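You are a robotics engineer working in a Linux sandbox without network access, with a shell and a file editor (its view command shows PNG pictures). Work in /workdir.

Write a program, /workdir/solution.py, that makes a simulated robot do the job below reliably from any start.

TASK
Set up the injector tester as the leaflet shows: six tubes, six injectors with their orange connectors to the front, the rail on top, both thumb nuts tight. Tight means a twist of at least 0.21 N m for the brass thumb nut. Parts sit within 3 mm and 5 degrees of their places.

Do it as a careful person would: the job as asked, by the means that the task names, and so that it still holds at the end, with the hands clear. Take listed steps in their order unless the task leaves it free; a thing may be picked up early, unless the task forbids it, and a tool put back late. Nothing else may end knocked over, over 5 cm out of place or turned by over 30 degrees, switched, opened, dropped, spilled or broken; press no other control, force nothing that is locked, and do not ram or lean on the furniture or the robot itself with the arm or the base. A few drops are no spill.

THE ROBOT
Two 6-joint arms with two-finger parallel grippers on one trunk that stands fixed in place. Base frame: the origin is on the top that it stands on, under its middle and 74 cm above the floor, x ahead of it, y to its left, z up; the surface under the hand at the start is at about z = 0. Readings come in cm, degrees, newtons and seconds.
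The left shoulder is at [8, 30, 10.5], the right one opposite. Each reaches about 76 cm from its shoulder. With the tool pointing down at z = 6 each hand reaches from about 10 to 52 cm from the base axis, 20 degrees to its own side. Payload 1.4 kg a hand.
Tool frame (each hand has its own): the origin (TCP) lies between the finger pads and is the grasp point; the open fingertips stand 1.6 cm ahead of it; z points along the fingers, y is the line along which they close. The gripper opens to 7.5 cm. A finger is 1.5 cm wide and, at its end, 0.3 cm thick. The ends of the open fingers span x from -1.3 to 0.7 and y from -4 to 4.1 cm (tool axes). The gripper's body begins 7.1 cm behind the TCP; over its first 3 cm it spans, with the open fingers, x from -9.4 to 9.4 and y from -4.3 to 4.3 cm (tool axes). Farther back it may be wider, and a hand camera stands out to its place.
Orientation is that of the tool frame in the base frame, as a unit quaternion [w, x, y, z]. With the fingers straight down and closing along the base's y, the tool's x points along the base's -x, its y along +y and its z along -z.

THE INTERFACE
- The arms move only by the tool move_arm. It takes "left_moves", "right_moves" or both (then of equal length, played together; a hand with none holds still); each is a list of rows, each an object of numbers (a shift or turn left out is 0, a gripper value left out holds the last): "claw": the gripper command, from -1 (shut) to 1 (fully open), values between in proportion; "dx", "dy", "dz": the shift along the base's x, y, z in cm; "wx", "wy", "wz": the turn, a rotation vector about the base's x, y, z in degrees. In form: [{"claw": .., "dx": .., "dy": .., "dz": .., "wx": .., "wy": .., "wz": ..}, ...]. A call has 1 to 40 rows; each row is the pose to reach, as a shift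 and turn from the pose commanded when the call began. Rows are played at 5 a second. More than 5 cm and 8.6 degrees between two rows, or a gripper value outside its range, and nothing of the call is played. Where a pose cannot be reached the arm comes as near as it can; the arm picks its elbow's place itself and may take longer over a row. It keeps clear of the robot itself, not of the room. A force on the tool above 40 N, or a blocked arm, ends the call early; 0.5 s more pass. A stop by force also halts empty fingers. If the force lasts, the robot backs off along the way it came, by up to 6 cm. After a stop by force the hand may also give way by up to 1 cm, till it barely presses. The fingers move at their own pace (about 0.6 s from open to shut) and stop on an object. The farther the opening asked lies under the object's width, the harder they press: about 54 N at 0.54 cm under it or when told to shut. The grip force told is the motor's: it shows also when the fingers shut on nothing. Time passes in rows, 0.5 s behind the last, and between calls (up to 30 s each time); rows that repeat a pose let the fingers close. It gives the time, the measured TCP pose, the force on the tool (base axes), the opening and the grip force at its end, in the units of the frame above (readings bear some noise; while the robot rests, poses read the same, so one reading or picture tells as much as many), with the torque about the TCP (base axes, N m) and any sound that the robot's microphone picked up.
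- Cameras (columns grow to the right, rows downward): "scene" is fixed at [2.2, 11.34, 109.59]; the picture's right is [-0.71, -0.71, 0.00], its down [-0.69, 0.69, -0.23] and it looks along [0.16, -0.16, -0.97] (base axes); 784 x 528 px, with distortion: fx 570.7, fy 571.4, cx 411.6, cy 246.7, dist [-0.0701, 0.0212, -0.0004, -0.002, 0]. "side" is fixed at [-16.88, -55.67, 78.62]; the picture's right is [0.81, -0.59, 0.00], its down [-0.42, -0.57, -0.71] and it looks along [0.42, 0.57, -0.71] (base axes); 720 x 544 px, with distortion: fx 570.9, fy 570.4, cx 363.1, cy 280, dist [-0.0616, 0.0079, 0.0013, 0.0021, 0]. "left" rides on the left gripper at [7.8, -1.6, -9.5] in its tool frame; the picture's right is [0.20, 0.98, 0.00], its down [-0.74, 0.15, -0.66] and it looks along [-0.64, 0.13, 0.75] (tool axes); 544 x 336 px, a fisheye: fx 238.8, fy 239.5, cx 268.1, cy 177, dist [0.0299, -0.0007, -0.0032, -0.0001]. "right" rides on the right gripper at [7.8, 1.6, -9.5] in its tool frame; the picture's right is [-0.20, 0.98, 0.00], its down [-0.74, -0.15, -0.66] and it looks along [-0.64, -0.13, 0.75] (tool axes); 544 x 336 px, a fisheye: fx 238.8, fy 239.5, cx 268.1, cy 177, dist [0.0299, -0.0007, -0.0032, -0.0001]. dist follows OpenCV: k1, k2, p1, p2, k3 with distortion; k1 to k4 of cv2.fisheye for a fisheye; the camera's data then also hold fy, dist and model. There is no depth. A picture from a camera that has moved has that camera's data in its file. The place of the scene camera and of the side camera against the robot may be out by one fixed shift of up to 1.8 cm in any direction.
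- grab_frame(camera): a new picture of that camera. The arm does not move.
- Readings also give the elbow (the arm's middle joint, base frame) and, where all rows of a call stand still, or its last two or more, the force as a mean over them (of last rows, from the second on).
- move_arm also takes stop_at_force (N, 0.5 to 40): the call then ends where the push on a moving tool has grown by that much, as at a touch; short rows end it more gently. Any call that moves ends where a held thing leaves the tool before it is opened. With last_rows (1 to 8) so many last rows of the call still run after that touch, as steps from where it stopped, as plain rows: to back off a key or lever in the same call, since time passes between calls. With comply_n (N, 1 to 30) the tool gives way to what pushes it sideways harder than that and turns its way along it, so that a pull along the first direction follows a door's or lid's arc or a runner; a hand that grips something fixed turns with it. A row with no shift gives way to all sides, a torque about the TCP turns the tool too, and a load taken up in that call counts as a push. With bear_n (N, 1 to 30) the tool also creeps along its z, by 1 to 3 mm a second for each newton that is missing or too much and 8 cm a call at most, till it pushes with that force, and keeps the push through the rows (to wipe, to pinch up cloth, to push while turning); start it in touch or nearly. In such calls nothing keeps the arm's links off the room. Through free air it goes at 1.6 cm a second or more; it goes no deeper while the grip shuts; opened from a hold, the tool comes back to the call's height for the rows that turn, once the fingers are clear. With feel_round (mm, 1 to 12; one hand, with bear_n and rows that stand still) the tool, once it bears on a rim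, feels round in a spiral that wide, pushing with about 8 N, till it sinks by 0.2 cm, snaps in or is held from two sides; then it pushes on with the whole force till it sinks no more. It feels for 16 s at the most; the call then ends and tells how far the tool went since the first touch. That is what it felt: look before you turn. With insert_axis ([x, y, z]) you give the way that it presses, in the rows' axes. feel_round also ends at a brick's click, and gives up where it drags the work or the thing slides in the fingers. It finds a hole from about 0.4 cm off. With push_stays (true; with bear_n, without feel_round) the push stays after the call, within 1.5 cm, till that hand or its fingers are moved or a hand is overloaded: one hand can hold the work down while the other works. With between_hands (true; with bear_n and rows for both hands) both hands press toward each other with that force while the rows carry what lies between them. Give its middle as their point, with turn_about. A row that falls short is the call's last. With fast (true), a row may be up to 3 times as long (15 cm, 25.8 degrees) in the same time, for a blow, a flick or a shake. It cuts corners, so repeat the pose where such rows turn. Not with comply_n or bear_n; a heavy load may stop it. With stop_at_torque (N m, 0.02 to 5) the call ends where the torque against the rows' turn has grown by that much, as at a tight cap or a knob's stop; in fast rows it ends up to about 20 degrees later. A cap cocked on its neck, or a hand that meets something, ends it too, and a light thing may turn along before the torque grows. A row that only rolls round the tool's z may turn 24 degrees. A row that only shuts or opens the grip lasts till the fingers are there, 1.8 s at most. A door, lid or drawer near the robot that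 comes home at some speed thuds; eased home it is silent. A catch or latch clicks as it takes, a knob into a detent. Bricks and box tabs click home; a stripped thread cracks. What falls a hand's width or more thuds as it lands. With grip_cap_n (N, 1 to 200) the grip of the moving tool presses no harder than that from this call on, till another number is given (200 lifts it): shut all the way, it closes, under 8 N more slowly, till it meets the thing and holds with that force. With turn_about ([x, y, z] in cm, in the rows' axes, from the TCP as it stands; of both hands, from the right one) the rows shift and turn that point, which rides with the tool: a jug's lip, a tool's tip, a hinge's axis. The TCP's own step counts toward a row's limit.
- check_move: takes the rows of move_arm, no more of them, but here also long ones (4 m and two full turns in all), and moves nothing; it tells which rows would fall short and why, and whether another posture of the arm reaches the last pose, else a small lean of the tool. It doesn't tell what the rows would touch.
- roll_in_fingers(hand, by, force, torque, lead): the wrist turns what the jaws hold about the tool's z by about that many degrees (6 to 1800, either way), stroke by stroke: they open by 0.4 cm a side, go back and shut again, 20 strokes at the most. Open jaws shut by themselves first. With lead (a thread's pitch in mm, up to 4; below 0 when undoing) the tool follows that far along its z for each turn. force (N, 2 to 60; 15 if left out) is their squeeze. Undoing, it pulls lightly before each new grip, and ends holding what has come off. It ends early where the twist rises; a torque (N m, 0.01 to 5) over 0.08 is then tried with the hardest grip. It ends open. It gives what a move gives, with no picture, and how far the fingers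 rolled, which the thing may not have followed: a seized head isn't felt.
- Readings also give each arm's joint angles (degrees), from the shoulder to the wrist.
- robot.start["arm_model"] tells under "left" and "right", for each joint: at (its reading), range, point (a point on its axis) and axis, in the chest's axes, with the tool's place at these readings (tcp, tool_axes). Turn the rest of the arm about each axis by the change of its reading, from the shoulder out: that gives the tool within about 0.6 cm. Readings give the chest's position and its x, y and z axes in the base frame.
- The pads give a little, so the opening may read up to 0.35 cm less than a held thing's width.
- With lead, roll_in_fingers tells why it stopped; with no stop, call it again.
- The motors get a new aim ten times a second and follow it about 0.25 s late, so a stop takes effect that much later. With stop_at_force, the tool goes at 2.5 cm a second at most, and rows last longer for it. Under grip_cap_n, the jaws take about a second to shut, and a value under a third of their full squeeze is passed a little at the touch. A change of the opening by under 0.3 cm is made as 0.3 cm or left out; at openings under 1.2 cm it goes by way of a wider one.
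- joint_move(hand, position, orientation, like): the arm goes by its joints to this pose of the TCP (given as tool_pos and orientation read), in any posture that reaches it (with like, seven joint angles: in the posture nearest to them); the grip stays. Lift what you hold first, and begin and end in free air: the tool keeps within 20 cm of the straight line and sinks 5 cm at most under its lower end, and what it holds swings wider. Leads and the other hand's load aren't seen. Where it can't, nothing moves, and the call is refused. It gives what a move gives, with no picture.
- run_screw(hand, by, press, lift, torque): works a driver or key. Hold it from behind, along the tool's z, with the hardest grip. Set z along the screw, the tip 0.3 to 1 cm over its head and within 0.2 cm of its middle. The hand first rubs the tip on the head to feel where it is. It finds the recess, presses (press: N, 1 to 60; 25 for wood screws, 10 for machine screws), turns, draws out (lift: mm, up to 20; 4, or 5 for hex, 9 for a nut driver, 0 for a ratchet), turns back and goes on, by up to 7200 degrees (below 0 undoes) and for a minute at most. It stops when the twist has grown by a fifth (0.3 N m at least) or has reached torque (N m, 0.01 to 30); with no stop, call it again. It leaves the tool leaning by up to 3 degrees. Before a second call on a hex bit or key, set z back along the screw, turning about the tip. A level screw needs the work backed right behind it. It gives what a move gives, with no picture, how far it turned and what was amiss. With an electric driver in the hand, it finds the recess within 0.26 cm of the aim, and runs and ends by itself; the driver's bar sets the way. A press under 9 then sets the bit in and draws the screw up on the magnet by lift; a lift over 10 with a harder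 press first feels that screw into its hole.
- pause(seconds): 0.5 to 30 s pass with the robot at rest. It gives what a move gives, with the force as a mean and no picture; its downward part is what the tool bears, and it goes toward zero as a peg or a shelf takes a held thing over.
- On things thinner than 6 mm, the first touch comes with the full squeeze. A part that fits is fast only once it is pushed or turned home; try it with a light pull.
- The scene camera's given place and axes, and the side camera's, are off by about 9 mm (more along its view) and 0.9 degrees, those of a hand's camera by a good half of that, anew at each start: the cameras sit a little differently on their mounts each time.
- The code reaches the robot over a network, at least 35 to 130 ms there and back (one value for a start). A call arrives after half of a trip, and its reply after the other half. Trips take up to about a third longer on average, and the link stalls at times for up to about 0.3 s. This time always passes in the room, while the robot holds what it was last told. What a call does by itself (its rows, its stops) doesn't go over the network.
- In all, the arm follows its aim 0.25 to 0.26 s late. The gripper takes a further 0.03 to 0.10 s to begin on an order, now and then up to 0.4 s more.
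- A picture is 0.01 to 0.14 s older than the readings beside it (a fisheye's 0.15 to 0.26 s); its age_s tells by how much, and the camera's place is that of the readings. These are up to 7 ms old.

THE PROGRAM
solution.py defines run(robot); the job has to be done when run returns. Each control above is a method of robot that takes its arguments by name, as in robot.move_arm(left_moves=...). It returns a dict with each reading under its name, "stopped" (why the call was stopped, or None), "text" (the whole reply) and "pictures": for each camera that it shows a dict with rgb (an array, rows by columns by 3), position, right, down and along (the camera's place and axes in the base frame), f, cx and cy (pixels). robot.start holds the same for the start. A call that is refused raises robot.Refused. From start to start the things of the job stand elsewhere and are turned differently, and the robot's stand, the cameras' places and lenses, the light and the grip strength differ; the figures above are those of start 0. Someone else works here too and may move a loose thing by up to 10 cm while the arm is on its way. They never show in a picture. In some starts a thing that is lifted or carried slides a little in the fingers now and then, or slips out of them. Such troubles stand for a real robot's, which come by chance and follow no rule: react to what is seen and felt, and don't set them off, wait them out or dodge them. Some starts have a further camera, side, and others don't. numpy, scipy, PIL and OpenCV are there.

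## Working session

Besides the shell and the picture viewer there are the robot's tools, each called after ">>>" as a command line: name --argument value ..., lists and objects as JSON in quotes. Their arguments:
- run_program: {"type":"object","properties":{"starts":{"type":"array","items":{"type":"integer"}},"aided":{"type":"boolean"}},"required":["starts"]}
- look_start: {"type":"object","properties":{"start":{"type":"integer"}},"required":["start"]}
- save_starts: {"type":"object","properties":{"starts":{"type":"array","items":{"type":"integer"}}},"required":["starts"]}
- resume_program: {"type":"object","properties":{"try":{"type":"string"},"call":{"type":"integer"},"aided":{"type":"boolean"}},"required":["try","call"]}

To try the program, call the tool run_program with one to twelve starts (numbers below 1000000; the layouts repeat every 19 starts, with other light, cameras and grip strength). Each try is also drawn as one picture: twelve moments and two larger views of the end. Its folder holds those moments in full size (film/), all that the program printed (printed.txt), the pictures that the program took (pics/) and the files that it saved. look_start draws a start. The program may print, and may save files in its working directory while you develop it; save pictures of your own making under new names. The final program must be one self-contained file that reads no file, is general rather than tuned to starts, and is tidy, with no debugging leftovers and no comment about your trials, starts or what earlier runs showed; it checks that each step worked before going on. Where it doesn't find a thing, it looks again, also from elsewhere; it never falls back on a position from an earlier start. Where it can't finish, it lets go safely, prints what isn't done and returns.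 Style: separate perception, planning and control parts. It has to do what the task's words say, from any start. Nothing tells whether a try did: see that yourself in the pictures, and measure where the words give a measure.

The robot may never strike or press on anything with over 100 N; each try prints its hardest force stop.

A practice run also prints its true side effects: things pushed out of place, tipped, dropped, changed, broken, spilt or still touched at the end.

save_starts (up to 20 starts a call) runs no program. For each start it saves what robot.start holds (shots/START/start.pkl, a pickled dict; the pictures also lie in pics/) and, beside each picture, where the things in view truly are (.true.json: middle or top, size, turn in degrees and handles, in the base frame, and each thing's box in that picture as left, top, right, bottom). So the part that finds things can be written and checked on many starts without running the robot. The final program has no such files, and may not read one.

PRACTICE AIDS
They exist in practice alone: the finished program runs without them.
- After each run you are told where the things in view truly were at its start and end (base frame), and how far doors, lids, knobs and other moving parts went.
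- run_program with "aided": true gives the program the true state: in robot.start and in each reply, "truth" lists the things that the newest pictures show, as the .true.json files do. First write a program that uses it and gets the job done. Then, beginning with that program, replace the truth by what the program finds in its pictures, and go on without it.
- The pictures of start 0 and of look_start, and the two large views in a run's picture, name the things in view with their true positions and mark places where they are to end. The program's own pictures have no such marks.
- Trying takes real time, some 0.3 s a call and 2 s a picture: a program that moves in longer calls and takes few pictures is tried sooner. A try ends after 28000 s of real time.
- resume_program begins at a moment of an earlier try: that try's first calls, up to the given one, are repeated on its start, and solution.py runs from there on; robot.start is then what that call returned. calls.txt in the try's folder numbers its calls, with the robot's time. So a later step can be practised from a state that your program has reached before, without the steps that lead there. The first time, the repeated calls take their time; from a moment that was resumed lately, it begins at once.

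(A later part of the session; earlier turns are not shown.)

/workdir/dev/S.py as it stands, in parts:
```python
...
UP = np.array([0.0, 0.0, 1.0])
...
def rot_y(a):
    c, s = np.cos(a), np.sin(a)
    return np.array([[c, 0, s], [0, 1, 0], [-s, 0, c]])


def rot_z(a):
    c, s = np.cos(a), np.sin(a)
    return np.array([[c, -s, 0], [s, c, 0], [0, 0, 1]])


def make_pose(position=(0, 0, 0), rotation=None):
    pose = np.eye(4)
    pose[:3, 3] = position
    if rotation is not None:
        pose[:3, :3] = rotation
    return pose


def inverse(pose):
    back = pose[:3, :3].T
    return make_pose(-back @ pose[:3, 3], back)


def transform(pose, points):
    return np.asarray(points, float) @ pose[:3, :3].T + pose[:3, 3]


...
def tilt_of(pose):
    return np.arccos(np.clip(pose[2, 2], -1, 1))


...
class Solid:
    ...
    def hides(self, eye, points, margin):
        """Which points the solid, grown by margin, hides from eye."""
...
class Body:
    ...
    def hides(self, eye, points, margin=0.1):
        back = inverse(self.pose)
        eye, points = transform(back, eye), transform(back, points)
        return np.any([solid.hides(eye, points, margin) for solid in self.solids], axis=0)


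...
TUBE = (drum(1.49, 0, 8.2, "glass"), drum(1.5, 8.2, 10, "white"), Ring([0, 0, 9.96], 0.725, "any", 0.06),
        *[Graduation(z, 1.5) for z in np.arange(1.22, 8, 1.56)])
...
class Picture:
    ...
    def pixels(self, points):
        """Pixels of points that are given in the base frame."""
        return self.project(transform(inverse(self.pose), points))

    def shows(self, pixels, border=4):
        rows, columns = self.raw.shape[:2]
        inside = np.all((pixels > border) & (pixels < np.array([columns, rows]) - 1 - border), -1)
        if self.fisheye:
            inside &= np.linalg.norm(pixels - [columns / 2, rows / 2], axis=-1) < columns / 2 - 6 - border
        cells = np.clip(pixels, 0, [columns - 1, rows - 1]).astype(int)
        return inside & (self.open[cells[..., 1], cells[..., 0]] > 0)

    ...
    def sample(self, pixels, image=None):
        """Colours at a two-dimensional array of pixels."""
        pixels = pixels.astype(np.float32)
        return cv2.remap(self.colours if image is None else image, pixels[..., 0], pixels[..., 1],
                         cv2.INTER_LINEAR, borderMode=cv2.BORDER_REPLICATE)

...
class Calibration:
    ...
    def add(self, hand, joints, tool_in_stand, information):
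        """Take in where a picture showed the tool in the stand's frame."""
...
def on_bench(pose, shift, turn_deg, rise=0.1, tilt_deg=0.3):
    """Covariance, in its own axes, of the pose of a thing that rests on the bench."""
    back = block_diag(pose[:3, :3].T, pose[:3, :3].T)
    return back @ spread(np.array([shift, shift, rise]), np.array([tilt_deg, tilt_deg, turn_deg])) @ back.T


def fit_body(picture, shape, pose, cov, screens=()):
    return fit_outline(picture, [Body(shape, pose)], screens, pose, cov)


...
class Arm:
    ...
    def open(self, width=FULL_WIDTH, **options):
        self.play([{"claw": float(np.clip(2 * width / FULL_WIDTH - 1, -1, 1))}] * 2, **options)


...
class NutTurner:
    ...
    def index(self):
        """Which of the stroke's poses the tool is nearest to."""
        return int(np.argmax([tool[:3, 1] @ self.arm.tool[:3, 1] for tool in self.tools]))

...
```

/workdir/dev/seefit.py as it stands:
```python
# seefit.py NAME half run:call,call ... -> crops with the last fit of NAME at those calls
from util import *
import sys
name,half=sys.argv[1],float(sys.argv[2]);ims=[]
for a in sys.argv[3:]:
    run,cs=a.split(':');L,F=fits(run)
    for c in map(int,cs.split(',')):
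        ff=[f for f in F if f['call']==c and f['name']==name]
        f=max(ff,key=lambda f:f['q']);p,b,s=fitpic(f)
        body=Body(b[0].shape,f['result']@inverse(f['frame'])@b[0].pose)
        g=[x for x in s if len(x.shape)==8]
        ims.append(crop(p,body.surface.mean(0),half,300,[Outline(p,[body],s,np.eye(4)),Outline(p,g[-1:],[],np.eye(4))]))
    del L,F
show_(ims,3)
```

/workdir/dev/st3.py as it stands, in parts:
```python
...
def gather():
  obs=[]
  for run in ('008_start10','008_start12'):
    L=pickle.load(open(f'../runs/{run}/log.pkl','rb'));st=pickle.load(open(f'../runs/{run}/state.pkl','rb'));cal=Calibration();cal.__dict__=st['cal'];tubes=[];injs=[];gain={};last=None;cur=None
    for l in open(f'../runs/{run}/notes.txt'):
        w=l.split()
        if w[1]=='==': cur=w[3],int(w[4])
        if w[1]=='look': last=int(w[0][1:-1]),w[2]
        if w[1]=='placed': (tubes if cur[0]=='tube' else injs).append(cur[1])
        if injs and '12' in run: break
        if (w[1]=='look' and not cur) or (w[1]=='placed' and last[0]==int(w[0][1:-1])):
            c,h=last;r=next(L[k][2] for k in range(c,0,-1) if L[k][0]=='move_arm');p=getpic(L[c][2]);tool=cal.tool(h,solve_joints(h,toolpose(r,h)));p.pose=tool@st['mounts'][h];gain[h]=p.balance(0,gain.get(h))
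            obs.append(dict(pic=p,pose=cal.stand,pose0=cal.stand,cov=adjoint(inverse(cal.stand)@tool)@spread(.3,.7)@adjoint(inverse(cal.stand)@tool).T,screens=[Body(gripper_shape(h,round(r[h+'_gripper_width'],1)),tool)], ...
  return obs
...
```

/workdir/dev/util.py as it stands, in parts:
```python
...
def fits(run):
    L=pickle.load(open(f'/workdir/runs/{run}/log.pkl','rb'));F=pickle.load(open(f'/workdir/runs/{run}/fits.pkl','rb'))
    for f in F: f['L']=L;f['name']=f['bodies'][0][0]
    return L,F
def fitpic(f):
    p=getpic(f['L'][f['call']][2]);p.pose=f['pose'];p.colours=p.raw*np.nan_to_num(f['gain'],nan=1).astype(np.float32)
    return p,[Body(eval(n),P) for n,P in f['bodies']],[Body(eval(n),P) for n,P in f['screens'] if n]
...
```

View /workdir/v/a.png

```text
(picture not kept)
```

```bash
cd /workdir; sed -n '386,503p' runs/024_start60/notes.txt | grep -v "post \|survey\|down\|look " | cut -c1-190; ls runs/024_start60 | grep "o0[45]" | tr '\n' ' '
```

```text
[406] around [46.   55.03  0.  ] []
[408] around [10.   55.03  0.  ] [('tub', 0, -1.7, 46.5, 1.5, -17.3, 90.0)]
[413]   see tube 0 0.65 240 1.00 [-0.02 -0.41  0.01 -3.4  -0.03 -0.01]
[413]   see tube 0 0.73 250 1.00 [ 0.29  0.25  0.13 -0.17  1.4   0.01]
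[413] examine tube [0.63 0.69] [90, 91] [ -1.66  46.36   1.24 -13.72  91.39] ([3.3, 44.8, 1.5], 76.0, 90, [-0.6, 3.7])
[413] == PLAN tube left grip 4 63.32 [ -1.66  46.36   1.24 -13.72  91.39] -> [ 43.82  34.64   1.51 120.    90.  ] [ 0.02  0.17 -0.98]
[417]   see tube 2 0.58 259 0.97 [-0.31 -0.21 -0.23  0.05 -0.13  0.  ]
[419]   see tube 2 0.64 247 0.95 [-0.43 -0.27 -0.18 -0.19 -1.52 -0.  ]
[423]   see tube 2 0.64 242 0.93 [-0.08  0.01 -0.   -0.01  0.07 -0.  ]
[424] gripped 2.92 [ 0.8 -1.7  0.3] 57.0
[426]   load 0.08 0.73 221 [ 0.1  -0.    0.04 -0.   -0.19  0.02]
[426]   load 0.35 0.74 221 [ 0.1  -0.    0.05 -0.   -0.17  0.02]
[429]   load 0.08 0.59 221 [ 0.08 -0.01  0.06  0.02 -0.79  0.  ]
[429]   load 0.35 0.70 221 [ 0.05 -0.01  0.03  0.   -2.39  0.08]
[429]   load 0.70 0.79 218 [ 1.61 -0.    0.11 -0.   -2.02  0.08]
[429] align [-0.69 -0.08  1.6  -0.18  2.34 -0.32] ([41.4, 39.1, 4.6], -152.0, 87, [2.3, 6.8])
[433]   load 0.08 0.78 217 [ 0.   -0.   -0.   -0.    0.    0.08]
[433]   load 0.35 0.78 217 [ 0.   -0.   -0.01 -0.   -0.03  0.08]
[433] align [ 0.05 -0.01  0.14 -0.13 -0.11 -0.19] ([42.1, 38.0, 4.0], -150.0, 89, [1.9, 6.1])
[435]   load 0.08 0.78 218 [ 0.   -0.   -0.   -0.   -0.02  0.08]
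[435]   load 0.35 0.79 218 [ 0.   -0.   -0.   -0.   -0.04  0.08]
[435] align [ 0.06  0.04 -0.01  0.08 -0.12 -0.12] ([42.2, 37.8, 4.0], -151.0, 89, [1.9, 6.1])
[447]   load 0.08 0.78 218 [-0.   -0.   -0.01 -0.    0.21  0.04]
[447]   load 0.35 0.79 218 [-0.   -0.    0.    0.    0.45  0.03]
[447] lowered 0 [-0.04  0.01  0.15 -0.1  -0.8  -0.  ] ([42.1, 37.9, 1.5], -150.0, 90, [-0.5, 3.5])
[454]   see tube 0 0.75 244 1.00 [ 0.42  0.04 -1.56 -0.51 -1.46 -0.  ]
[454]   see tube 0 0.74 274 1.00 [ 0.2  -0.08  0.2  -0.32 -0.05  0.01]
[454] examine tube [0.69 0.69 0.72] [88, 90, 88] [ 44.54  33.67   0.93 111.3   87.89] ([42.0, 37.8, 1.5], -150.0, 90, [-0.4, 3.5])
[454] == PLAN tube left grip 2 17.24 [ 44.54  33.67   0.93 111.3   87.89] -> [31.29  2.73  2.   -0.11  0.  ] [ 0.3  -0.49 -0.82]
[458]   see tube 2 0.65 267 1.00 [-0.15  0.22 -0.16  1.17  0.19 -0.07]
[458]   see thumb nut 1 0.00 0 0.00 [ 0.    0.    0.   -0.01 -0.01 -0.  ]
[458]   see rail 1 0.00 0 0.00 [ 0.    0.    0.    0.01 -0.01  0.  ]
[460]   see tube 2 0.59 262 1.00 [-0.21 -0.02 -0.11  0.08  0.75 -0.03]
[462]   see tube 2 0.60 262 1.00 [-0.07 -0.04  0.06  0.08  0.07 -0.03]
[463] gripped 2.88 [1.6 0.2 0.6] 57.8
[465]   load 0.08 0.69 252 [ 0.02 -0.01 -0.04  0.1   0.59 -0.1 ]
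[465]   load 0.35 0.68 252 [ 0.01 -0.01 -0.03  0.11  0.99 -0.11]
[465]   load 0.70 0.68 252 [ 0.   -0.01 -0.02  0.1   1.04 -0.11]
[468]   load 0.08 0.72 252 [-0.01 -0.01 -0.02  0.03  0.34 -0.01]
[468]   load 0.35 0.71 252 [-0.01 -0.01 -0.02  0.03  0.55 -0.01]
[468] align [-0.44  0.07  0.43  0.54  0.59 -0.26] ([31.2, 2.8, 13.1], 110.0, 179, [8.1, 18.1])
[471]   load 0.08 0.74 252 [-0.01 -0.01 -0.    0.02  0.07 -0.01]
[471]   load 0.35 0.75 252 [-0.01 -0.01  0.    0.02  0.14 -0.  ]
[471] align [-0.03  0.03 -0.05 -0.02 -0.02 -0.2 ] ([31.6, 2.7, 12.6], 111.0, 180, [7.6, 17.6])
[480]   load 0.08 0.77 228 [ 0.   -0.01 -0.01  0.04  0.1  -0.03]
[480]   load 0.35 0.76 228 [ 0.   -0.01 -0.01  0.05  0.15 -0.04]
[480] lowered 0 [-0.18 -0.    4.41 -0.12  0.45 -0.58] ([31.5, 2.7, 11.6], 110.0, 179, [6.6, 16.6])
[484]   load 0.08 0.69 252 [ 0.   -0.01 -0.    0.04  0.01 -0.03]
[484]   load 0.35 0.70 252 [ 0.   -0.01 -0.    0.04 -0.01 -0.03]
[484]   load 0.70 0.62 260 [-1.28 -0.01 -0.87  0.05  0.2  -0.05]
[485] watch 0.63 75 [-0.03  0.    0.05 -0.01 -0.09  0.02]
[485] align [-0.77  0.18  0.22  0.35  1.96 -0.77] ([31.1, 2.9, 12.9], 110.0, 178, [7.8, 17.9])
[488]   load 0.08 0.71 252 [-0.   -0.01 -0.    0.05 -0.08 -0.04]
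[488]   load 0.35 0.71 252 [ 0.   -0.01 -0.01  0.04 -0.15 -0.03]
[489] watch 0.54 46 [-0.06  0.    0.1   0.    0.25  0.01]
[489] align [-0.1   0.01 -0.09  0.09  0.32 -0.04] ([31.5, 2.7, 12.6], 111.0, 180, [7.6, 17.6])
[504]   load 0.08 0.60 195 [-0.   -0.01 -0.06  0.02  0.65 -0.01]
[504]   load 0.35 0.65 218 [-0.03 -0.01 -0.04  0.05  1.97 -0.05]
[504]   load 0.70 0.66 218 [-0.02 -0.01 -0.05  0.04  1.84 -0.04]
[505] watch 0.00 0 [0. 0. 0. 0. 0. 0.]
[505] lowered 1 [-0.17 -0.03  0.05  0.03  1.03  0.42] ([31.5, 2.7, 7.1], 111.0, 179, [2.1, 12.2])
[508] check tube 3 0.61 204 0.78  [-0.06 -0.01 -0.12  0.07 -0.62 -0.  ] ([31.5, 2.7, 7.0], 111.0, 180, [2.0, 12.0])
o0401_around.jpg o0406_around.jpg o0408_around.jpg o0409_survey.jpg o0413_sure.jpg o0417_pick.jpg o0426_load.jpg o0429_load.jpg o0433_load.jpg o0435_load.jpg o0447_load.jpg o0454_sure.jpg o0458_pick.jpg o0465_load.jpg o0468_load.jpg o0471_load.jpg o0480_load.jpg o0484_load.jpg o0485_watch.jpg o0488_load.jpg o0489_watch.jpg o0504_load.jpg o0505_watch.jpg o0508_placed.jpg o0513_pick.jpg o0521_load.jpg o0523_load.jpg o0526_load.jpg o0536_load.jpg o0539_placed.jpg o0542_pick.jpg o0551_load.jpg o0553_load.jpg o0556_load.jpg o0558_load.jpg o0569_load.jpg o0572_placed.jpg o0575_pick.jpg o0586_survey.jpg o0593_sure.jpg o0597_pick.jpg 
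```

```bash
cd /workdir/dev; python3 seefit.py TUBE 8 024_start60:408,413,417,454,465,508; cat src/30_picture.py; sed -n 1,158p src/40_fit.py
```

```text
# ======================================================================================
# Perception: pictures
# ======================================================================================

WOOD = np.array([0.72, 0.61, 0.47], np.float32)


def ramp(value, zero, one):
    return np.clip((value - zero) / (one - zero), 0, 1)


def likeness(colours, paint):
    """How much colours (balanced on the bench's wood) look like a paint, from 0 to 1."""
    r, g, b = colours[..., 0], colours[..., 1], colours[..., 2]
    light = (r + g + b) / 3
    warm = (r - b) / (r + b + 0.04)
    ruddy = (r - g) / (r + g + 0.04)
    if paint == "black":
        return ramp(light, 0.45, 0.27) * ramp(warm, 0.42, 0.25)
    if paint == "slate":
        return ramp(warm, 0.16, 0.05)
    if paint == "blue":
        return ramp(warm, -0.07, -0.2)
    if paint == "green":
        return ramp(ruddy, -0.02, -0.12) * ramp(g - b, 0, 0.05)
    if paint == "steel":
        return ramp(np.abs(warm - 0.03), 0.15, 0.08) * ramp(light, 0.22, 0.35)
    if paint == "white":
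        return ramp(np.abs(warm - 0.02), 0.16, 0.08) * ramp(light, 0.35, 0.55)
    if paint == "glass":
        return ramp(warm, 0.195, 0.14) * ramp(light, 0.2, 0.3)
    if paint == "red":
        return ramp(ruddy, 0.2, 0.42)
    if paint == "orange":
        return ramp(ruddy, 0.13, 0.22) * ramp(ruddy, 0.58, 0.46) * ramp(warm, 0.3, 0.48)
    if paint == "brass":
        return ramp((g - b) / (g + b + 0.04), 0.2, 0.38) * ramp(ruddy, 0.36, 0.26)
    raise ValueError(paint)


class Picture:
    """One camera picture with its lens model."""

    def __init__(self, data):
        axes = np.array([data["right"], data["down"], data["along"]], float).T
        self.pose = make_pose(data["position"], Rotation.from_matrix(axes).as_matrix())
        self.focal = np.array([data["f"], data.get("fy", data["f"])], float)
        self.middle = np.array([data["cx"], data["cy"]], float)
        self.dist = np.array(data.get("dist", np.zeros(5)), float)
        self.fisheye = data.get("model") == "fisheye"
        self.raw = cv2.GaussianBlur(np.asarray(data["rgb"], np.float32) / 255, (0, 0), 0.6)
        self.colours = self.raw
        self.open = np.ones(self.raw.shape[:2], np.uint8)

    def project(self, points):
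        """Pixels of points that are given in the camera's frame."""
        k = self.dist
        if self.fisheye:
            r = np.hypot(points[..., 0], points[..., 1]) + 1e-9
            t = np.arctan2(r, points[..., 2])
            s = np.minimum(t * t, 2.0)
            flat = points[..., :2] * (t * (1 + s * (k[0] + s * (k[1] + s * (k[2] + s * k[3])))) / r)[..., None]
        else:
            depth = np.maximum(points[..., 2], 1e-3)
            x, y = points[..., 0] / depth, points[..., 1] / depth
            s = x * x + y * y
            scale = 1 + s * (k[0] + s * (k[1] + s * k[4]))
            flat = np.stack([x * scale + 2 * k[2] * x * y + k[3] * (s + 2 * x * x),
                             y * scale + k[2] * (s + 2 * y * y) + 2 * k[3] * x * y], -1)
        return flat * self.focal + self.middle

    def pixels(self, points):
        """Pixels of points that are given in the base frame."""
        return self.project(transform(inverse(self.pose), points))

    def shows(self, pixels, border=4):
        rows, columns = self.raw.shape[:2]
        inside = np.all((pixels > border) & (pixels < np.array([columns, rows]) - 1 - border), -1)
        if self.fisheye:
            inside &= np.linalg.norm(pixels - [columns / 2, rows / 2], axis=-1) < columns / 2 - 6 - border
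        cells = np.clip(pixels, 0, [columns - 1, rows - 1]).astype(int)
        return inside & (self.open[cells[..., 1], cells[..., 0]] > 0)

    def cover(self, balls):
        """Leave out the part of the picture that some balls (x, y, z, radius) hide."""
        for ball, local in zip(balls, transform(inverse(self.pose), balls[:, :3])):
            if local[2] > max(ball[3], 0.4 * np.hypot(local[0], local[1])):
                radius = ball[3] * self.focal[0] / (np.linalg.norm(local) if self.fisheye else local[2])
                cv2.circle(self.open, self.project(local).astype(int).tolist(), int(radius), 0, -1)

    def sample(self, pixels, image=None):
        """Colours at a two-dimensional array of pixels."""
        pixels = pixels.astype(np.float32)
        return cv2.remap(self.colours if image is None else image, pixels[..., 0], pixels[..., 1],
                         cv2.INTER_LINEAR, borderMode=cv2.BORDER_REPLICATE)

    def balance(self, middle_y, fallback=None):
        """Scale the colours so that the bench has the colour WOOD. Returns the gains."""
        x, y = np.meshgrid(np.arange(8, 58, 1.0), middle_y + np.arange(-48, 48, 1.0))
        pixels = self.pixels(np.stack([x, y, 0 * x], -1))
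        seen = self.sample(pixels, self.raw)[self.shows(pixels)]
        r, g, b = seen.T
        wood = seen[(r > 1.15 * b) & (r < 2.1 * b) & (r < 1.4 * g) & (g > 1.08 * b) & (g > 0.27)]
        gains = WOOD / np.median(wood, 0) if len(wood) > 150 else fallback
        if gains is not None:
            self.colours = self.raw * np.float32(gains)
        return gains


# ======================================================================================
# Perception: fitting shapes to their outlines in a picture
# ======================================================================================

# The bench's ledge is red and the leaflet white too, so against these any edge counts a little.
ALSO_BEHIND = {"white": "glass", "red": "red"}


def dip(inner, middle, outer):
    """By what share the middle colours are darker than those on both sides."""
    inner, middle, outer = inner.sum(-1), middle.sum(-1), outer.sum(-1)
    return np.maximum(0, 1 - middle / ((inner + outer) / 2 - np.abs(inner - outer) / 4 + 0.02))


class Outline:
    """The visible outline of some bodies in a picture, and how it moves with a frame that carries them."""

    def __init__(self, picture, bodies, screens, frame):
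        eye = picture.pose[:3, 3]
        chunks, paints, owners = [np.zeros((0, 9))], [], []
        for index, body in enumerate(bodies):
            local_eye = transform(inverse(body.pose), eye)
            for piece in body.shape:
                if piece.paint is None:
                    continue
                points, tangents, outward = piece.outline(local_eye)
                keep = np.ones(len(points), bool)
                before = points + (0.06 if isinstance(piece, Solid) else 1.0) * unit(local_eye - points)
                beyond = local_eye + 3 * (points + 0.05 * outward - local_eye)
                for solid in body.solids:
                    if solid is not piece and solid.paint != "glass" and keep.any():
                        tested = beyond if solid.paint == piece.paint else before
                        keep[keep] = ~solid.hides(local_eye, tested[keep], -0.01)
                turn = body.pose[:3, :3].T
                chunks.append(np.c_[transform(body.pose, points), tangents @ turn, outward @ turn][keep])
                paints += [piece.paint] * keep.sum()
                owners += [index] * keep.sum()
        table, paints, owners = np.vstack(chunks), np.array(paints, str), np.array(owners, int)
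        keep = picture.shows(picture.pixels(table[:, :3]))
        for index, body in enumerate(list(bodies) + list(screens)):
            tested = keep & (owners != index)
            keep[tested] = ~body.hides(eye, table[tested, :3] + 0.3 * unit(eye - table[tested, :3]))
        self.share = keep.sum() / max(1, len(keep))
        points, tangents, outward = table[keep, :3], table[keep, 3:6], table[keep, 6:]
        self.picture, self.paints, self.owners, self.points = picture, paints[keep], owners[keep], points
        self.pixels = picture.pixels(points)
        slopes = np.stack([picture.pixels(points + 1e-3 * axis) - self.pixels for axis in np.eye(3)], -1) / 1e-3
        normals = unit(np.einsum("nij,nj->ni", slopes, tangents))[:, ::-1] * [1, -1]
        self.normals = normals * np.sign(np.einsum("ni,nij,nj->n", normals, slopes, outward))[:, None]
        slopes = slopes @ frame[:3, :3]
        levers = transform(inverse(frame), points)
        self.motion = np.concatenate([slopes, np.cross(levers[:, None, :], slopes)], -1)

    def __len__(self):
        return len(self.pixels)

    def _contrast(self, inner, middle, outer):
        """How well the colours across the outline (a row for each point) suit its paints."""
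        change = np.linalg.norm(inner - outer, axis=-1)
        score = ramp(change, 0.02, 0.2)
        for paint in set(self.paints):
            rows = self.paints == paint
            if paint == "any":
                score[rows] *= 0.5
            elif paint == "glass":
                score[rows] = 0.5 * ramp(change[rows], 0.015, 0.1)
            elif paint == "line":
                score[rows] = 0.6 * ramp(dip(inner[rows], middle[rows], outer[rows]), 0.01, 0.15)
            elif paint == "shade":
                score[rows] = ramp(inner[rows].sum(-1) / (outer[rows].sum(-1) + 0.02), 0.95, 0.6)
            else:
                least = 0.3 * likeness(inner[rows], ALSO_BEHIND[paint]) if paint in ALSO_BEHIND else 0
                score[rows] = np.sqrt(score[rows]) * np.maximum(
                    likeness(inner[rows], paint) - likeness(outer[rows], paint), least)
        return score

    def scores(self, twists, depth):
        """Mean contrast of the outline when the frame moves by each of the twists."""
        pixels = self.pixels[:, None] + (self.motion @ twists.T).transpose(0, 2, 1)
        across = depth * self.normals[:, None]
        return self._contrast(*[self.picture.sample(pixels + k * across) for k in (-1, 0, 1)]).mean(0)

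    def edges(self, reach):
        """For each point: how many pixels outward the edge lies, and how clear it is."""
        steps = np.arange(-reach - 2.5, reach + 2.6, 0.5)
        lines = self.pixels[:, None] + steps[:, None] * self.normals[:, None]
        along = self.normals[:, None, ::-1] * [1, -1]
        colours = sum(self.picture.sample(lines + k * along) for k in (-1, 0, 1)) / 3
        slope = np.where((self.paints == "line")[:, None], dip(colours[:, 1:-7], colours[:, 4:-4], colours[:, 7:-1]),
                         np.linalg.norm(colours[:, 5:-3] - colours[:, 3:-5], axis=-1))
        before, peak, after = slope[:, :-2], slope[:, 1:-1], slope[:, 2:]
        clear = self._contrast(colours[:, 1:-9], colours[:, 5:-5], colours[:, 9:-1])
        clear *= (peak >= before) & (peak > after)
        steps = steps[5:-5]
        best = np.arange(len(self)), np.argmax(clear * np.sqrt(peak) * np.exp(-(steps / reach) ** 2), 1)
        fine = 0.25 * (after[best] - before[best]) / (2 * peak[best] - before[best] - after[best] + 1e-9)
        return steps[best[1]] + np.clip(fine, -0.5, 0.5), clear[best]

    def search(self, cov, rounds=4, count=700):
        """The twist within cov that lays the outline best on the picture."""
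        random = np.random.default_rng(0)
        mean, root, precision = np.zeros(6), 1.3 * np.linalg.cholesky(cov), np.linalg.inv(cov)
        for _ in range(rounds):
            twists = mean + random.normal(size=(count, 6)) @ root.T
            twists[0] = mean
            blur = np.median(np.linalg.norm(self.motion @ root, axis=(1, 2)))
            scores = self.scores(twists, np.clip(0.3 * blur, 2, 5))
            scores *= np.exp(-0.01 * np.sum(twists @ precision * twists, 1))
            best = twists[np.argsort(-scores)[:count // 25]]
            mean = best[0]
            root = np.linalg.cholesky(np.cov(best.T) + 0.03 * root @ root.T)
        return mean


class Match:
    """The result of a fit: the frame's pose and what the picture told about it.

    count points of the outline, a share of all, lie open to the camera; quality is how many of these lie on edges.
    """

    def __init__(self, pose, precision, information, quality, outline):
        self.pose, self.information, self.quality = pose, information, quality
        self.cov = np.linalg.inv(precision + information)
        self.count, self.share = len(outline), outline.share


EDGE_NOISE = 1.5


def fit_outline(picture, bodies, screens, frame, cov):
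    """Move a frame, and the bodies with it, within cov until their outlines lie on the picture's edges."""
    precision = np.linalg.inv(cov)
    twist = np.zeros(6)

    def outline_at(twist):
        moved = frame @ from_twist(twist)
        carry = moved @ inverse(frame)
        return Outline(picture, [Body(b.shape, carry @ b.pose) for b in bodies], screens, moved)

    outline = outline_at(twist)
    if len(outline) >= 8:
        twist = outline.search(cov)
    for reach in (5, 3, 2):
        outline = outline_at(twist)
        if len(outline) < 8:
            return Match(frame, precision, np.zeros((6, 6)), 0.0, outline)
        offsets, clear = outline.edges(reach)
        rates = np.einsum("ni,nij->nj", outline.normals, outline.motion)
        step = np.zeros(6)
        for width in reach * np.array([0.8, 0.5, 0.35, 0.35]):
            weights = clear / (1 + ((offsets - rates @ step) / width) ** 2) / EDGE_NOISE**2
            information = rates.T * weights @ rates
            step = np.linalg.solve(information + precision, rates.T @ (weights * offsets) - precision @ twist)
        twist = twist_between(np.eye(4), from_twist(twist) @ from_twist(step))
    quality = np.mean((np.abs(offsets - rates @ step) < 1.2) & (clear > 0.15))
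    return Match(frame @ from_twist(twist), precision, information, quality, outline)
```

View /workdir/v/a.png

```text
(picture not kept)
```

```bash
cd /workdir/dev; cat > t_flip.py <<'E'
from util import *
import sys
FL=make_pose(10*UP,rot_y(np.pi))
def light(p,pose,scr,z0,z1):
    eye=p.pose[:3,3];le=transform(inverse(pose),eye);h=np.arctan2(le[1],le[0])
    pts=transform(pose,np.array([rot_z(h+a)@[1.5,0,z] for a in np.linspace(-.9,.9,7) for z in np.linspace(z0,z1,5)]))
    px=p.pixels(pts);ok=p.shows(px)
    for b in scr: ok&=~b.hides(eye,pts)
    return np.median(p.sample(px[ok][None])[0,:,2]) if ok.sum()>5 else np.nan
for run in sys.argv[1:]:
    L,F=fits(run);seen=set();out=[]
    for f in F[::-1]:
        if f['name']!='TUBE' or len(f['bodies'])>1 or f['q']<.55: continue
        pose=f['result']@inverse(f['frame'])@f['bodies'][0][1]
        if tilt_of(pose)<1 or pose[2,3]>2.5 or f['call'] in seen or not np.allclose(f['frame'],f['bodies'][0][1]): continue
        seen.add(f['call']);p,b,s=fitpic(f)
        q=[fit_body(p,TUBE,P,on_bench(P,.15,2,.15,.5),s).quality for P in (pose,pose@FL)]
        out.append(f"{f['call']}:{q[0]-q[1]:+.2f}/{light(p,pose,s,8.5,9.7)/light(p,pose,s,.3,1.5):.1f}")
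    print(run,*out[::-1])
E
timeout 550 python3 t_flip.py 024_start60 $(cd ../runs; ls -d 020_*)
```

```text
024_start60 224:+0.30/nan 226:+0.23/nan 234:+0.62/nan 237:-0.05/0.9 248:+0.11/nan 255:+0.04/nan 261:+0.58/nan 264:-0.05/1.0 301:+0.45/nan 303:+0.07/nan 311:+0.17/nan 314:+0.07/1.0 336:+0.66/nan 338:+0.05/1.0 344:+0.08/nan 353:-0.16/nan 357:-0.09/1.2 379:+0.10/nan 381:+0.13/nan 388:+0.47/nan 391:-1.00/nan 401:-0.07/0.6 408:+0.22/nan 411:-0.12/0.6 413:-0.06/0.5 417:-0.08/1.3 419:-0.02/2.2 423:-0.04/1.9 452:-0.04/0.6 454:-0.11/0.6 458:-0.17/0.6 460:-0.12/0.5 462:-0.13/0.5
020_start0 71:-0.20/0.6 73:+0.00/1.0 75:+0.32/1.7 77:+0.44/1.6 79:+0.27/1.9 81:+0.32/1.7 85:+0.20/1.7 119:+0.29/nan 153:+0.39/1.8 186:-0.01/nan 218:+0.19/nan 220:+0.14/1.3 244:+0.24/1.7 246:+0.35/1.7 251:+0.19/1.4 253:+0.24/1.5 256:+0.24/1.5 289:+0.20/1.3 291:+0.11/0.5 313:+0.22/1.8 315:+0.38/1.9 320:+0.21/1.7 322:+0.21/1.7 327:+0.20/1.7 336:+0.31/1.7 338:+0.42/2.1 343:+0.21/1.7 345:+0.27/1.7
020_start1
020_start10 68:-0.18/0.6 75:+0.28/1.4 77:+0.20/1.5 85:+0.39/nan 163:+0.15/1.6 228:+0.31/1.7 262:+0.19/1.5 264:+0.25/1.7 265:+0.24/1.7
020_start11 65:+0.29/1.5 67:+0.12/1.6 72:+0.20/2.6 76:+0.26/1.8 240:+0.29/1.6 242:+0.27/1.6 244:+0.25/1.6 256:+0.30/1.5 258:+0.40/1.6 260:+0.23/1.6 262:+0.29/1.2 264:+0.10/0.9 266:+0.10/1.9 270:+0.22/1.5 272:+0.26/1.6 296:+0.42/1.2 298:+0.38/1.6 300:+0.12/1.5 302:+0.14/0.7 306:+0.35/1.4 308:+0.26/1.3 311:+0.25/1.3
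020_start12 109:+0.23/1.7 111:+0.30/1.7 115:+0.29/1.8 178:+0.25/1.8 240:+0.13/1.8 270:+0.28/1.4 272:+0.25/1.2 754:+0.07/1.1 905:-0.02/1.0 981:+0.02/1.0 1063:+0.07/1.1
020_start2 99:+0.21/1.7 101:+0.22/1.6 108:+0.02/1.6 242:+0.09/1.7 275:+0.12/1.2 277:+0.17/1.2 280:+0.16/1.2 334:+0.15/1.0
020_start4 66:+0.27/1.7 68:+0.22/1.5 111:+0.00/nan 144:+0.20/nan 213:+0.26/nan 246:+0.16/1.5 248:+0.17/1.2 250:+0.15/1.3 271:+0.29/1.8 273:+0.19/1.6 277:+0.22/1.5 279:+0.17/1.6 289:+0.24/1.5 295:+0.18/1.5 297:+0.26/1.5 300:+0.26/1.5
020_start5 68:-0.12/0.6 72:+0.16/1.5 74:+0.19/1.3 76:+0.16/1.6 78:+0.22/1.4 180:-0.03/0.7 187:+0.06/1.0 228:+0.11/1.3 235:+0.10/1.5 237:+0.19/0.6 239:+0.13/0.6 262:+0.17/1.7 264:+0.28/1.7 268:+0.27/1.7 270:+0.21/1.2 299:+0.25/1.3 302:+0.14/1.1 304:+0.08/1.1 330:+0.17/1.5 332:+0.13/1.6 336:+0.16/1.5 338:+0.09/1.6 343:+0.08/1.6 351:+0.15/1.2 354:+0.10/1.1 383:+0.02/1.0
020_start6 63:+0.07/1.4 71:+0.17/1.5 73:+0.18/1.5 75:+0.07/1.7 79:+0.11/1.6 158:+0.01/nan 162:+0.08/nan 160:+0.18/nan 164:+0.22/1.3 166:+0.23/1.5 199:-0.00/nan 231:+0.11/1.2 234:+0.19/1.4 395:+0.19/1.3 397:+0.10/1.2 401:+0.09/1.1 423:+0.13/1.8 425:+0.22/1.9 430:+0.18/1.5 432:+0.13/1.5 437:+0.16/1.5
020_start7
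020_start8 67:+0.10/1.6 70:+0.13/1.7 74:+0.15/1.6 135:+0.14/1.7 168:+0.05/1.7 208:+0.22/nan 240:+0.14/1.4 242:+0.22/1.2 244:+0.20/1.3
020_start9 61:-0.15/1.0 63:+0.03/1.4 65:+0.20/1.1 102:+0.15/nan 113:+0.17/1.4 145:+0.13/1.4 176:+0.17/nan 236:+0.13/1.2 238:+0.10/1.3 261:+0.21/1.5 263:+0.21/1.5 267:+0.12/1.1 269:+0.11/1.2
```

```bash
cd /workdir/dev; cat > t_flip2.py <<'E'
from util import *
import sys,re
FL=make_pose(10*UP,rot_y(np.pi))
for run in sys.argv[1:]:
    L,F=fits(run);out=[]
    for c in [int(l[1:l.index(']')]) for l in open(f'../runs/{run}/notes.txt') if 'check tube' in l]:
        f=[f for f in F if f['call']==c and f['name']=='TUBE' and len(f['bodies'])==1][0];p,b,s=fitpic(f)
        out.append(f"{f['q']:.2f}/{fit_body(p,TUBE,f['frame']@FL,f['cov'],s).quality:.2f}")
    print(run,*out)
E
timeout 550 python3 t_flip2.py $(cd ../runs; ls -d 024_* 021_*)
```

```text
021_start22 0.85/0.57 0.87/0.55 0.89/0.46 0.90/0.47 0.85/0.52 0.84/0.53
021_start24 0.82/0.58 0.85/0.40 0.93/0.54 0.88/0.42 0.90/0.55 0.95/0.53
021_start28 0.80/0.50 0.82/0.71 0.88/0.48 0.87/0.50 0.90/0.47 0.91/0.49
021_start30 0.91/0.56 0.86/0.44 0.84/0.47 0.93/0.53 0.93/0.50 0.91/0.68
021_start31 0.90/0.48 0.82/0.46 0.95/0.59 0.81/0.51 0.91/0.55 0.86/0.48
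021_start32 0.89/0.55 0.94/0.51 0.88/0.52 0.90/0.54 0.92/0.47 0.84/0.56
021_start33 0.89/0.61 0.90/0.58 0.90/0.51 0.88/0.57 0.93/0.48 0.93/0.46
021_start34 0.83/0.56 0.88/0.66 0.90/0.58 0.89/0.50 0.91/0.52 0.87/0.50
021_start35 0.84/0.61 0.75/0.54 0.84/0.46 0.89/0.57 0.90/0.46 0.75/0.56 0.86/0.58
021_start36 0.89/0.58 0.89/0.47 0.92/0.48 0.90/0.45 0.90/0.50 0.92/0.51
021_start37 0.83/0.53 0.88/0.52 0.90/0.54 0.90/0.47 0.90/0.57 0.92/0.48
021_start57 0.81/0.57 0.86/0.53 0.92/0.54 0.92/0.53 0.94/0.51 0.96/0.45
024_start58 0.88/0.55 0.89/0.55 0.85/0.43 0.90/0.49 0.85/0.45 0.86/0.53
024_start59 0.82/0.46 0.81/0.40 0.89/0.52 0.92/0.47 0.88/0.55 0.90/0.54
024_start60 0.81/0.53 0.81/0.54 0.91/0.44 0.83/0.51 0.88/0.45 0.61/0.77
024_start61 0.89/0.58 0.91/0.46 0.92/0.54 0.92/0.59 0.94/0.52 0.90/0.69
024_start62 0.86/0.61 0.87/0.48 0.88/0.52 0.90/0.57 0.91/0.49 0.86/0.48
024_start63 0.85/0.56 0.86/0.46 0.92/0.52 0.89/0.52 0.91/0.54 0.96/0.50
024_start66 0.90/0.62 0.74/0.59 0.86/0.51 0.94/0.67 0.92/0.50 0.93/0.48
024_start69 0.89/0.55 0.90/0.57 0.88/0.54 0.86/0.52 0.93/0.53 0.87/0.48
024_start70 0.89/0.62 0.80/0.48 0.89/0.53 0.97/0.53 0.91/0.50 0.92/0.59
024_start71 0.77/0.70 0.89/0.61 0.87/0.60 0.92/0.56 0.93/0.54 0.89/0.46
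024_start73 0.95/0.60 0.86/0.42 0.89/0.56 0.87/0.55 0.90/0.43 0.84/0.64
024_start75 0.84/0.61 0.91/0.51 0.87/0.55 0.93/0.55 0.90/0.59 0.93/0.50
```

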